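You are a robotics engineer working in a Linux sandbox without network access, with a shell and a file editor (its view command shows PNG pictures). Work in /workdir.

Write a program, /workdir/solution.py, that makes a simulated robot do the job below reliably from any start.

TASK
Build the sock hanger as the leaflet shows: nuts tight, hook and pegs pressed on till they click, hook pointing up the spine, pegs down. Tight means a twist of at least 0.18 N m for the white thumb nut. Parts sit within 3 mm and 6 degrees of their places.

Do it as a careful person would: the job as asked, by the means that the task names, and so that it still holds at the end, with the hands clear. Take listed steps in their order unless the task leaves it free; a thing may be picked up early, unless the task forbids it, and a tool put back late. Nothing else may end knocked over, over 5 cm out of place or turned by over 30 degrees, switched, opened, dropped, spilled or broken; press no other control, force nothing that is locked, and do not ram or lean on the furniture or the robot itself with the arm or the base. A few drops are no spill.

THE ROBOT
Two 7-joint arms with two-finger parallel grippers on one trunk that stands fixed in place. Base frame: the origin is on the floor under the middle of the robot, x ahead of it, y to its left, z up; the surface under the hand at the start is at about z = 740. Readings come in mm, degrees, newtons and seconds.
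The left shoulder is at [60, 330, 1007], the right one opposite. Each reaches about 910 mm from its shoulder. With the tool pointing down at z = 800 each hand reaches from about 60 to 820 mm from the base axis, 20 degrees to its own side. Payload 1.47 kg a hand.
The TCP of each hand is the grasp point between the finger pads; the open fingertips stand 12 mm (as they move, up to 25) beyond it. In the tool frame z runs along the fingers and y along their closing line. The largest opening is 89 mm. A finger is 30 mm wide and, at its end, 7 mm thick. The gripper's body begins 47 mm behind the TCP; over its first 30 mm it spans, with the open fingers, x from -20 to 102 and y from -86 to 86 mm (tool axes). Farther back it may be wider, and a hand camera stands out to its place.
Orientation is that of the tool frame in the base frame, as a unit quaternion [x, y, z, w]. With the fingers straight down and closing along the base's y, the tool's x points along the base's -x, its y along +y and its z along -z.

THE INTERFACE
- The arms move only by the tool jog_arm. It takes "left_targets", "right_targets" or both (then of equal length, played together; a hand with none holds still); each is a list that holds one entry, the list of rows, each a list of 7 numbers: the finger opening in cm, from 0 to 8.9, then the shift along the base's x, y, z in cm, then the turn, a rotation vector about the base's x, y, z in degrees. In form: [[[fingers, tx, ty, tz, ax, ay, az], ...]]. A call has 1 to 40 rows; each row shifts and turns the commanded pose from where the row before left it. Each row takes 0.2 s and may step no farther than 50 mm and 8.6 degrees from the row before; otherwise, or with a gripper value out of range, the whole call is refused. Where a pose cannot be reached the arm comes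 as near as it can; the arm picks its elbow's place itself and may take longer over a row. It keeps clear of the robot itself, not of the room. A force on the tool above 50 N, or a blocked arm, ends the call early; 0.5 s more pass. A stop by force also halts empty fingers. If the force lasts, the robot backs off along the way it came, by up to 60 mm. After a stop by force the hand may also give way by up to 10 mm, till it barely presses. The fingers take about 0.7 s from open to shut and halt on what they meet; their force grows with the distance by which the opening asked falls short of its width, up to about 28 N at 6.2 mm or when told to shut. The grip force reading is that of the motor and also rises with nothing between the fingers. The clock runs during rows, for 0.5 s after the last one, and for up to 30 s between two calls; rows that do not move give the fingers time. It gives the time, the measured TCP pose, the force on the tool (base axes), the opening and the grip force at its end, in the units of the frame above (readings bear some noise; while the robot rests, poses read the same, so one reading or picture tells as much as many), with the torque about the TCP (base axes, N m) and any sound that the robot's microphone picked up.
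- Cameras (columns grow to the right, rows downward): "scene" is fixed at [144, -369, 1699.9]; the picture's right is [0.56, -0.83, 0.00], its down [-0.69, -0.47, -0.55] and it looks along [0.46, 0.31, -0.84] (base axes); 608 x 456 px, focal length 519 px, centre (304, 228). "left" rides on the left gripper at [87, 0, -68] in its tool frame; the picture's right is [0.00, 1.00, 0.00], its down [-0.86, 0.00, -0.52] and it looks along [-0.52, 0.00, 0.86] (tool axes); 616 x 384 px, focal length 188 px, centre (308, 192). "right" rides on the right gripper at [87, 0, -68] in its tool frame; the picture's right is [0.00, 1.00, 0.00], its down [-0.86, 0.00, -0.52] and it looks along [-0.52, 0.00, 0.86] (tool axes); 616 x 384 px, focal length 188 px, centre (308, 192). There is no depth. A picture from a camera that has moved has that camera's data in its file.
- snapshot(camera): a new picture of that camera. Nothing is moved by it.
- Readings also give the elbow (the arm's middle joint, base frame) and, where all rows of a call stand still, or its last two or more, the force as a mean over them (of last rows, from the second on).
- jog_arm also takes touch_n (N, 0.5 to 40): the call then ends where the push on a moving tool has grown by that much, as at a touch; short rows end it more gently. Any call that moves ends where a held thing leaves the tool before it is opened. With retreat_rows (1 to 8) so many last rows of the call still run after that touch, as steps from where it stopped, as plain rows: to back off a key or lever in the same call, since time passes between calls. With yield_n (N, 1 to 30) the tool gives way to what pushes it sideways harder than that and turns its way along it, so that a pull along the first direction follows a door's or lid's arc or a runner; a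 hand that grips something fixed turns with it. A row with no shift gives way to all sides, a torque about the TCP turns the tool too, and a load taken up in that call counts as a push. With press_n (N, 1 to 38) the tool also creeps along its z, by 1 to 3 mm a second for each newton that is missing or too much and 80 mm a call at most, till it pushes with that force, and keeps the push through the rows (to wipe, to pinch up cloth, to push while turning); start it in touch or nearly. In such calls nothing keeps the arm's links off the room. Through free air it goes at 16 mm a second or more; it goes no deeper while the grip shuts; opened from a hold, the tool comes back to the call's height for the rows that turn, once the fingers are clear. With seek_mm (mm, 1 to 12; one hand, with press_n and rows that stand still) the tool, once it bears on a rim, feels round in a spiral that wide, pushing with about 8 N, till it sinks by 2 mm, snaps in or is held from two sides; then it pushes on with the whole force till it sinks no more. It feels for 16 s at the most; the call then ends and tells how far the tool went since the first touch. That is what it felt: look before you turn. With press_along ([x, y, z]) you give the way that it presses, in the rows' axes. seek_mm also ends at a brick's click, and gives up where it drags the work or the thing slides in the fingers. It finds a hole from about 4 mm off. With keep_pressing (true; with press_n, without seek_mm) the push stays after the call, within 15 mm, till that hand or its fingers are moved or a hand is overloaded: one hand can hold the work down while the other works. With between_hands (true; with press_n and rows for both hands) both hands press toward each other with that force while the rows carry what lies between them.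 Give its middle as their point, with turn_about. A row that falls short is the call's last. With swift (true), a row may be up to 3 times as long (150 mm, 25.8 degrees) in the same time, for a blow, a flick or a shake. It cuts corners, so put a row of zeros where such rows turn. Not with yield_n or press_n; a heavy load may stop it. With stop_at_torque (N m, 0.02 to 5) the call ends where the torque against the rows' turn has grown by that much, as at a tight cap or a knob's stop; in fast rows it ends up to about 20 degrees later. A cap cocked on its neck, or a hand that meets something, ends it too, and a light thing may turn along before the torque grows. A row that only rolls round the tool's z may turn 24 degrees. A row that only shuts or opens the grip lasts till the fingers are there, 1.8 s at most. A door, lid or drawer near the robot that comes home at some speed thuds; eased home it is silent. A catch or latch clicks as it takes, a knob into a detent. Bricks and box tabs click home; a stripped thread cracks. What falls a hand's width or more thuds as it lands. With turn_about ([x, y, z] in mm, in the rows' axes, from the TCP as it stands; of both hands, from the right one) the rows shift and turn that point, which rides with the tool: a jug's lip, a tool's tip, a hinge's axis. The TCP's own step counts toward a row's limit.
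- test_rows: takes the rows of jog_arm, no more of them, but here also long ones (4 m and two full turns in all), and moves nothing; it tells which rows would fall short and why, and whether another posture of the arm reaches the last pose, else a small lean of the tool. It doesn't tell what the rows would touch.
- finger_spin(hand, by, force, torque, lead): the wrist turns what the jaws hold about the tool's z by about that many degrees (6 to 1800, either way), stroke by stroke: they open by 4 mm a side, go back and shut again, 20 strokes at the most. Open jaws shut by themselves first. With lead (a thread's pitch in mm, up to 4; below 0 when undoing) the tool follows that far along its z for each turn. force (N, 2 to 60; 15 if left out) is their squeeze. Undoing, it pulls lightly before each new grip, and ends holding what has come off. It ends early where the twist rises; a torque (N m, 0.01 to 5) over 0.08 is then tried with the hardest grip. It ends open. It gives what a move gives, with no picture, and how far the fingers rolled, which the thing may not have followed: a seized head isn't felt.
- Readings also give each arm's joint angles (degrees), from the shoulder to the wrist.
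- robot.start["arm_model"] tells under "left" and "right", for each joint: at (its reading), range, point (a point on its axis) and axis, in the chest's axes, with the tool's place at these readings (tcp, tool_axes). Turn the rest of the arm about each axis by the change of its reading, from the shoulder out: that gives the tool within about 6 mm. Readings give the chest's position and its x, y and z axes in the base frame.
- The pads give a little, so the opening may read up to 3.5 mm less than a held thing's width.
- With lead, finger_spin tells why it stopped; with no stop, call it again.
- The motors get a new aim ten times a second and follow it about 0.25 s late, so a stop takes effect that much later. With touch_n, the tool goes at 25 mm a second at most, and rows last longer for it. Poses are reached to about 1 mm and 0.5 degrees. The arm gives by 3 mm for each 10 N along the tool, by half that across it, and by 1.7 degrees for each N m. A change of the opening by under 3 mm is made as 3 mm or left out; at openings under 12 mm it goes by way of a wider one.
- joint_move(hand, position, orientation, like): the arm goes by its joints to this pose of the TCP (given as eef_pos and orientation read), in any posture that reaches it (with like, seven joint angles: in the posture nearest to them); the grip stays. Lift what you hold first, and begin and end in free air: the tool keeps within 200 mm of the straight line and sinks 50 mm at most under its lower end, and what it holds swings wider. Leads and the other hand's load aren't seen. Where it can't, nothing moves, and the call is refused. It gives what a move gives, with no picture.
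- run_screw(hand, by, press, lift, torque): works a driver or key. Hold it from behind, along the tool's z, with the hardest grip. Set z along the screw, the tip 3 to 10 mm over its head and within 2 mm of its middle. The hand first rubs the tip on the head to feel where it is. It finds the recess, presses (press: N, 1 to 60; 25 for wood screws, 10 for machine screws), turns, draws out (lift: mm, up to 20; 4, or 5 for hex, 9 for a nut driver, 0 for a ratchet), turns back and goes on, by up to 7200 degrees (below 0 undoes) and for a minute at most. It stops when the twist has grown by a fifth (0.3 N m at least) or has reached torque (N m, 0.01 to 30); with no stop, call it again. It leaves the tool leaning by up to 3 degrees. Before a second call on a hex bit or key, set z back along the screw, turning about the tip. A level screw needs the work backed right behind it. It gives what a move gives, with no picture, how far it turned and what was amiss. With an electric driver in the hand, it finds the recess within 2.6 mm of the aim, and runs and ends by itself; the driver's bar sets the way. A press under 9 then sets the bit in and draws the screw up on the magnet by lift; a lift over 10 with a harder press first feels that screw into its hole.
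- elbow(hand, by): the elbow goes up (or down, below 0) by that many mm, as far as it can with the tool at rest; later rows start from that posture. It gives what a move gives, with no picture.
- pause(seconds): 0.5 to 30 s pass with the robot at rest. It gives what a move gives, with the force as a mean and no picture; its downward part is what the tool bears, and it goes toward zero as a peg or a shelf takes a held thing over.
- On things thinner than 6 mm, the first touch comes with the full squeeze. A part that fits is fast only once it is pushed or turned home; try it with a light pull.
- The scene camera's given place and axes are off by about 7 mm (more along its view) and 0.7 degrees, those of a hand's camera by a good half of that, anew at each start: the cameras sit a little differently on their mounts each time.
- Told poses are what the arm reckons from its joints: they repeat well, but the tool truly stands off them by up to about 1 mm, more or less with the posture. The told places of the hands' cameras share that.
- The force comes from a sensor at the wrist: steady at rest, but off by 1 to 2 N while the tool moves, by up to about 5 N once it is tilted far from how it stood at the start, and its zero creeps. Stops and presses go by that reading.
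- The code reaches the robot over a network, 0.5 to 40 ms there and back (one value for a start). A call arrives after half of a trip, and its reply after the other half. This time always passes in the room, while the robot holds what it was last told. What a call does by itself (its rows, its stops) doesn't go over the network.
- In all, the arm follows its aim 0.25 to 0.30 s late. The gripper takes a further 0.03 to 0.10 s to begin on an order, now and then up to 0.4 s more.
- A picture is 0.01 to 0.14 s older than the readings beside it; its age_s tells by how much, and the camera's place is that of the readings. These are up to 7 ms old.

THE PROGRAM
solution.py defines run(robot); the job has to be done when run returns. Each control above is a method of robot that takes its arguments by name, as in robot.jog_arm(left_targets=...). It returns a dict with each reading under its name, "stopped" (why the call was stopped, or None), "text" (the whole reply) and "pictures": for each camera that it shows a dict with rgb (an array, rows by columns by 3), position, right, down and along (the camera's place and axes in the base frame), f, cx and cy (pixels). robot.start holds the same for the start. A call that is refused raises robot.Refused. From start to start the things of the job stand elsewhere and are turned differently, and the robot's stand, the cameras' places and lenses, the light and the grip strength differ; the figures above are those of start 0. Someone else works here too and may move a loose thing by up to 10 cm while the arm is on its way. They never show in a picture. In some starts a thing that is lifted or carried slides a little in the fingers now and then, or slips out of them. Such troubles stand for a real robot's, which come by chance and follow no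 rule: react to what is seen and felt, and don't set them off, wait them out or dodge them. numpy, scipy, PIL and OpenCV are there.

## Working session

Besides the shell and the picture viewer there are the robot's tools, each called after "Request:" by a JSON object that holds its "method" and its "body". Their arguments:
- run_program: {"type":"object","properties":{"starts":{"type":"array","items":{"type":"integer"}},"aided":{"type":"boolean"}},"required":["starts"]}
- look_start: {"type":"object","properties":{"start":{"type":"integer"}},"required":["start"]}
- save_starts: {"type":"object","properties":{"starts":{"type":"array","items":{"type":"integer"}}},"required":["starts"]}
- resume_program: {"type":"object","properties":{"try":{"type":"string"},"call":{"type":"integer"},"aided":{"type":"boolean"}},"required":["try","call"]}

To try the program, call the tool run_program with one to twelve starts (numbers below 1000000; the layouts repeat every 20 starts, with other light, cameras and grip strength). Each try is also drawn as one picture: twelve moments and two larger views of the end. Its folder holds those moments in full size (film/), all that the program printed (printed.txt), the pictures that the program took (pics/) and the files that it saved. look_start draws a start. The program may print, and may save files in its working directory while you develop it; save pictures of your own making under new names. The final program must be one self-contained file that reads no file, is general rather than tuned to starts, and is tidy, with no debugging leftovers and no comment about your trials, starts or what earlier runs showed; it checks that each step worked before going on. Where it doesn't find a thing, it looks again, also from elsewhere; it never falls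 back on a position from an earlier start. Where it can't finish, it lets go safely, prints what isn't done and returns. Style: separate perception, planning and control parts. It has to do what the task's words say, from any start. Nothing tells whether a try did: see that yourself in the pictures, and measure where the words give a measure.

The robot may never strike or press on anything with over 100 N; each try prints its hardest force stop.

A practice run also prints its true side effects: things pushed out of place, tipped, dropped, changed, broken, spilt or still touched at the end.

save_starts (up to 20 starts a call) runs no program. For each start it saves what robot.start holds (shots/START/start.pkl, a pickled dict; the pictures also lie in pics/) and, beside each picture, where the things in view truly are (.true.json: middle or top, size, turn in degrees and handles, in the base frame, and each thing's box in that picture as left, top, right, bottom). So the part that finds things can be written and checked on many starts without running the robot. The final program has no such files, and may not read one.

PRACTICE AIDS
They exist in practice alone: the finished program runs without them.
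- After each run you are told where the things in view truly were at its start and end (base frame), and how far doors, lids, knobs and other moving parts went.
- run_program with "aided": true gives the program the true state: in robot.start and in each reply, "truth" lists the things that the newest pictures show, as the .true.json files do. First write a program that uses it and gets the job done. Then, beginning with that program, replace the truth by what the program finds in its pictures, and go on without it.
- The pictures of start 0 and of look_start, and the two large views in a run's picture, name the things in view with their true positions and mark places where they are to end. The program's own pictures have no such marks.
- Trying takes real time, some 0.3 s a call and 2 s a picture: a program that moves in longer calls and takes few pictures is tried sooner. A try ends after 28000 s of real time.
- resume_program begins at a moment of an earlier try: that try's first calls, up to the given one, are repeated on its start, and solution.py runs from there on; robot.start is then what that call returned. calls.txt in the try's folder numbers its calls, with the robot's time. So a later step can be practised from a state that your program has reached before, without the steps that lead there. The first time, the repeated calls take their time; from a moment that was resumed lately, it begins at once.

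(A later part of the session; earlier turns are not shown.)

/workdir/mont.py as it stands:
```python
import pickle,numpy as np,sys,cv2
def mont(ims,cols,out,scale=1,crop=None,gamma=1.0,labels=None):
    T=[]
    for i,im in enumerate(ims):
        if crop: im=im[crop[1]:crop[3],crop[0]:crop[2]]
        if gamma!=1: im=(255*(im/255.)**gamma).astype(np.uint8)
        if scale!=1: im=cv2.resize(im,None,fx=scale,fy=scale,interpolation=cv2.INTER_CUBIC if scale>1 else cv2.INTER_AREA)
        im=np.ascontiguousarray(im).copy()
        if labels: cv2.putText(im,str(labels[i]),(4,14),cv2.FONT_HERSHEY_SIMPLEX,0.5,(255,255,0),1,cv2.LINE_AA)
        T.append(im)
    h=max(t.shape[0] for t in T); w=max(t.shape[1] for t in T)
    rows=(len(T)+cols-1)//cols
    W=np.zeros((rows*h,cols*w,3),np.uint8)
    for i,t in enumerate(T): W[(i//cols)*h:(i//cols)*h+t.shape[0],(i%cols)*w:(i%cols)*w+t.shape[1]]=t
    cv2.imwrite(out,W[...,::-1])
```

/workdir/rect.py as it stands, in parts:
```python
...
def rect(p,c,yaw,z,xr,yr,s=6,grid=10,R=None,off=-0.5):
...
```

View /workdir/v/a.png

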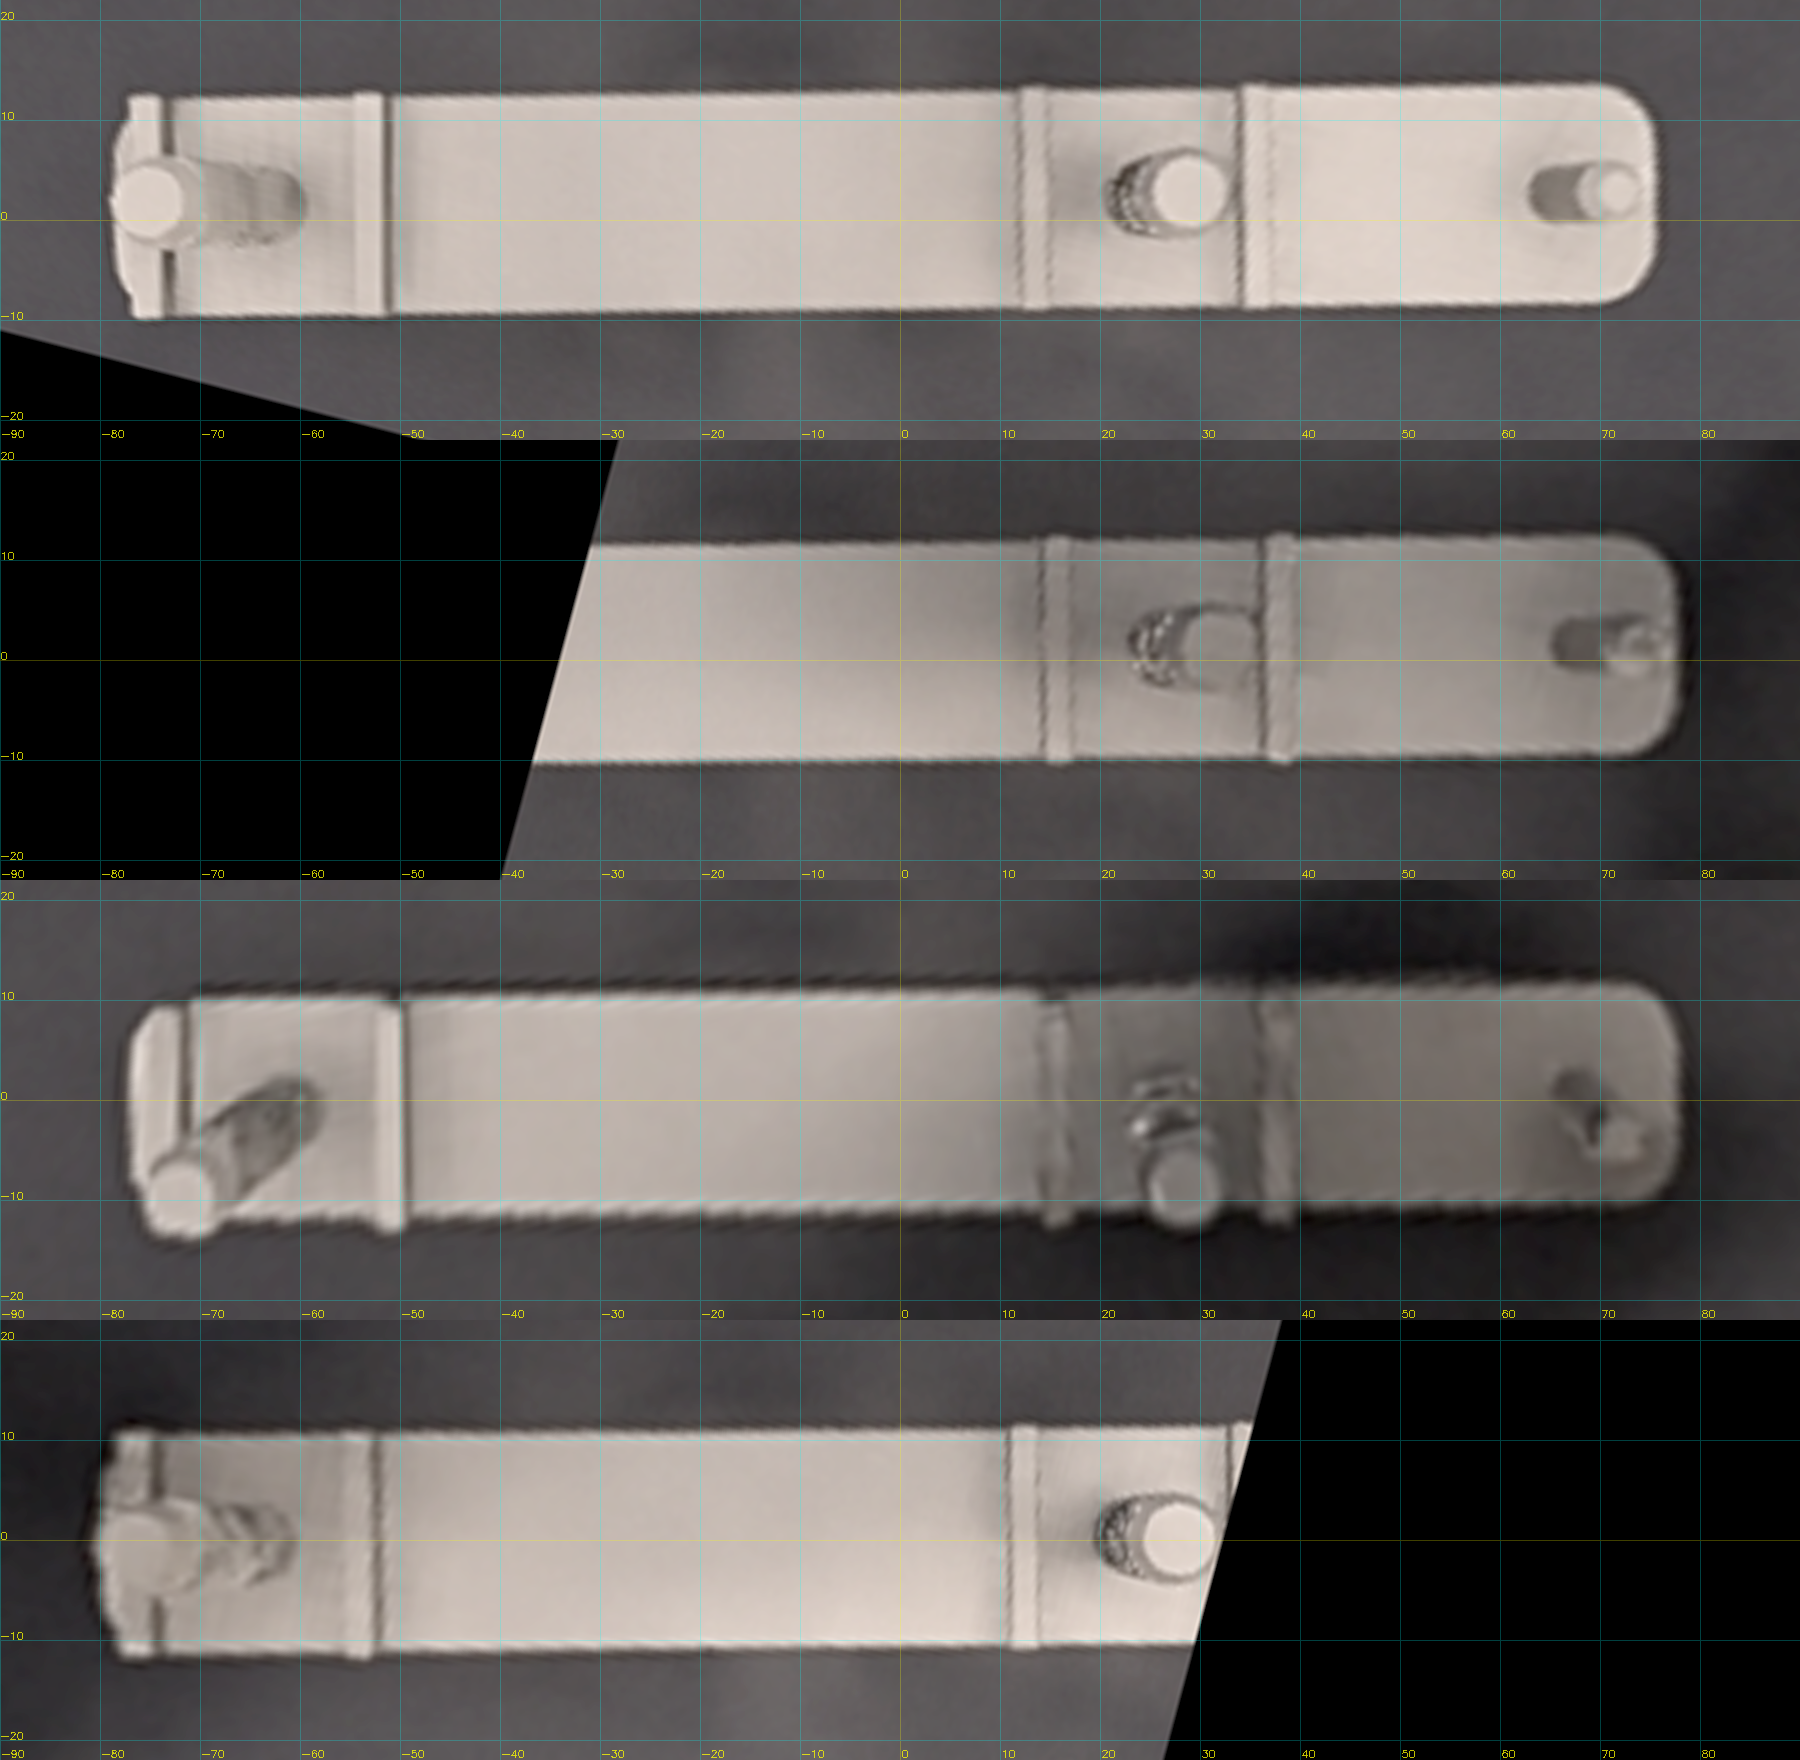

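View /workdir/v/b.png

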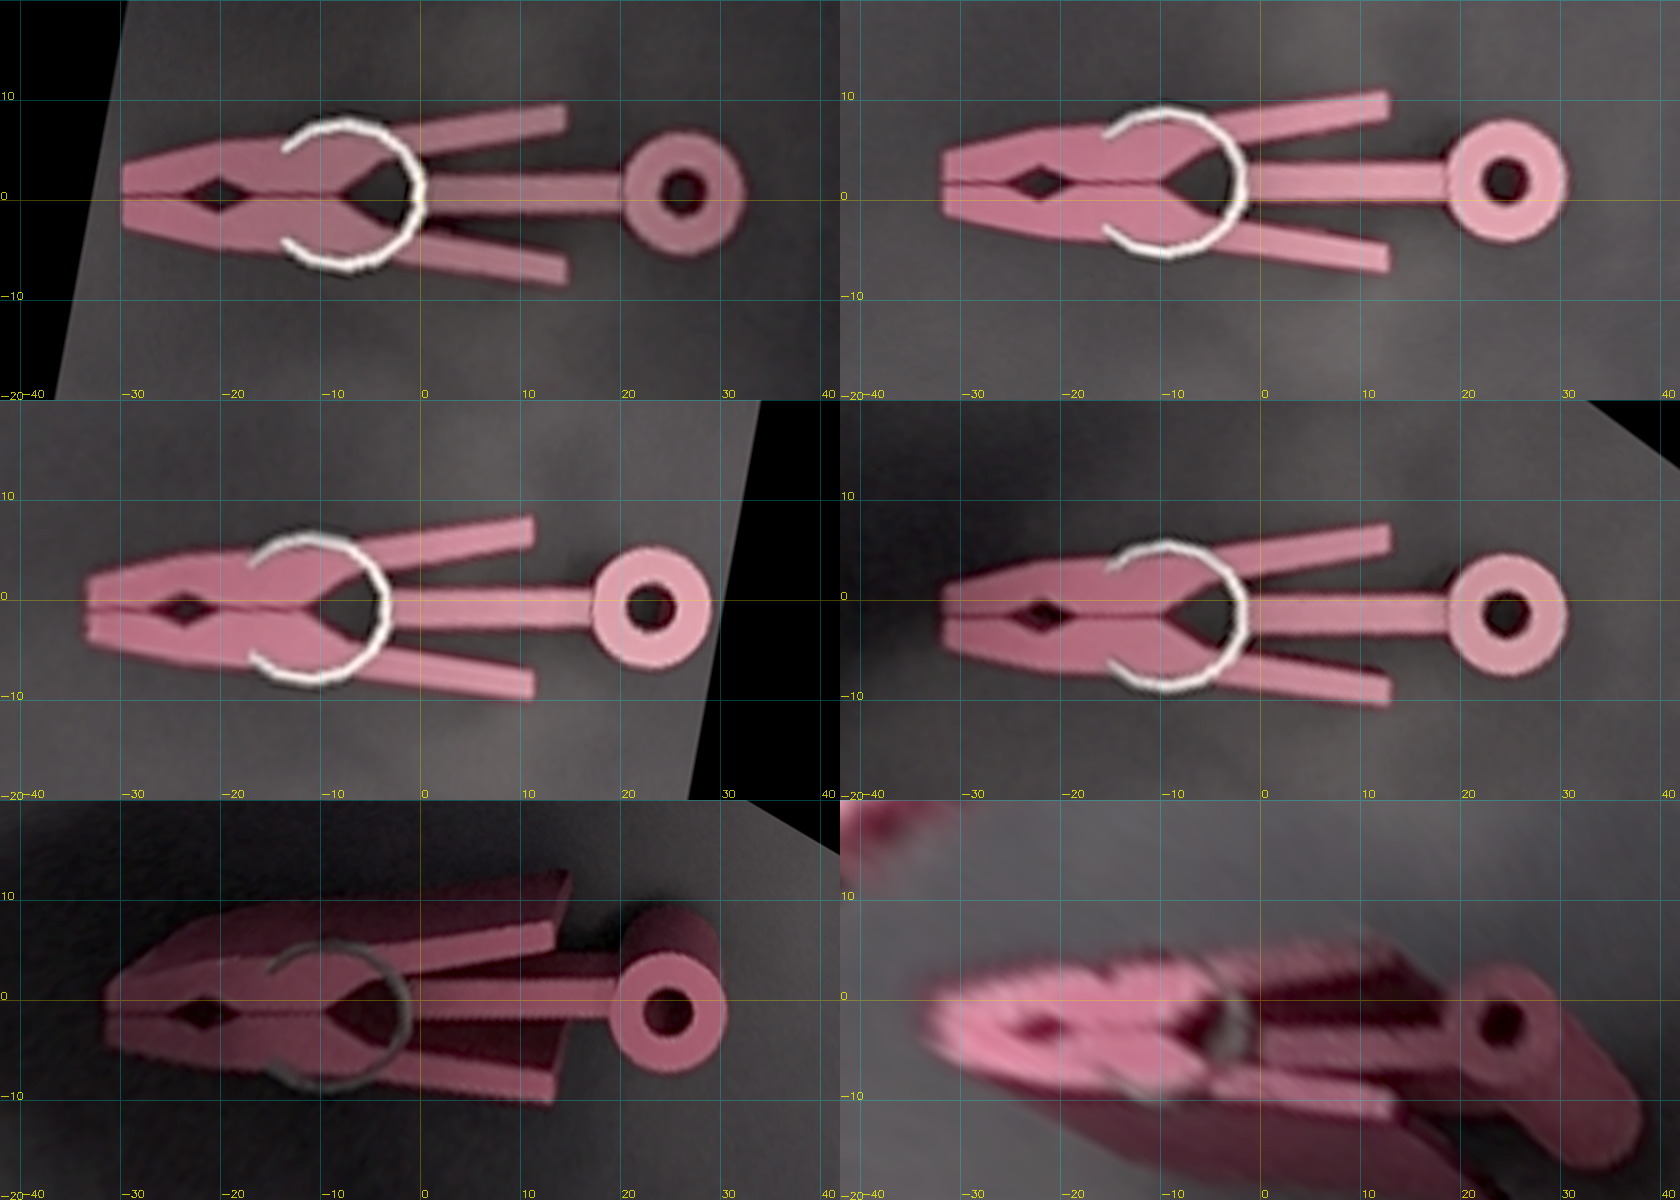

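```bash
cd /workdir; python3 -c "
from rect import *
L=pickle.load(open('runs/003_start0/log.pkl','rb'))
mont([rect(L[33],[653,326],-2,764,(-150,0),(-28,18),12),rect(L[33],[653,326],-2,753,(-150,0),(-28,18),12),rect(L[35],[653,326],-2,753,(-75,75),(-28,22),12)],1,'v/a.png')
mont([rect(L[i],[490,125],11,z,(-48,48),(-34,34),9) for i,z in ((18,766),(19,754),(20,766),(21,766),(22,766),(23,766))],2,'v/b.png')
mont([L[i]['rgb'] for i in (37,38,40,13,14,21,22,23,30,45,46)],3,'v/c.png',gamma=0.55,scale=1.5,crop=(100,0,516,240))
"
```

```text
(no output)
```

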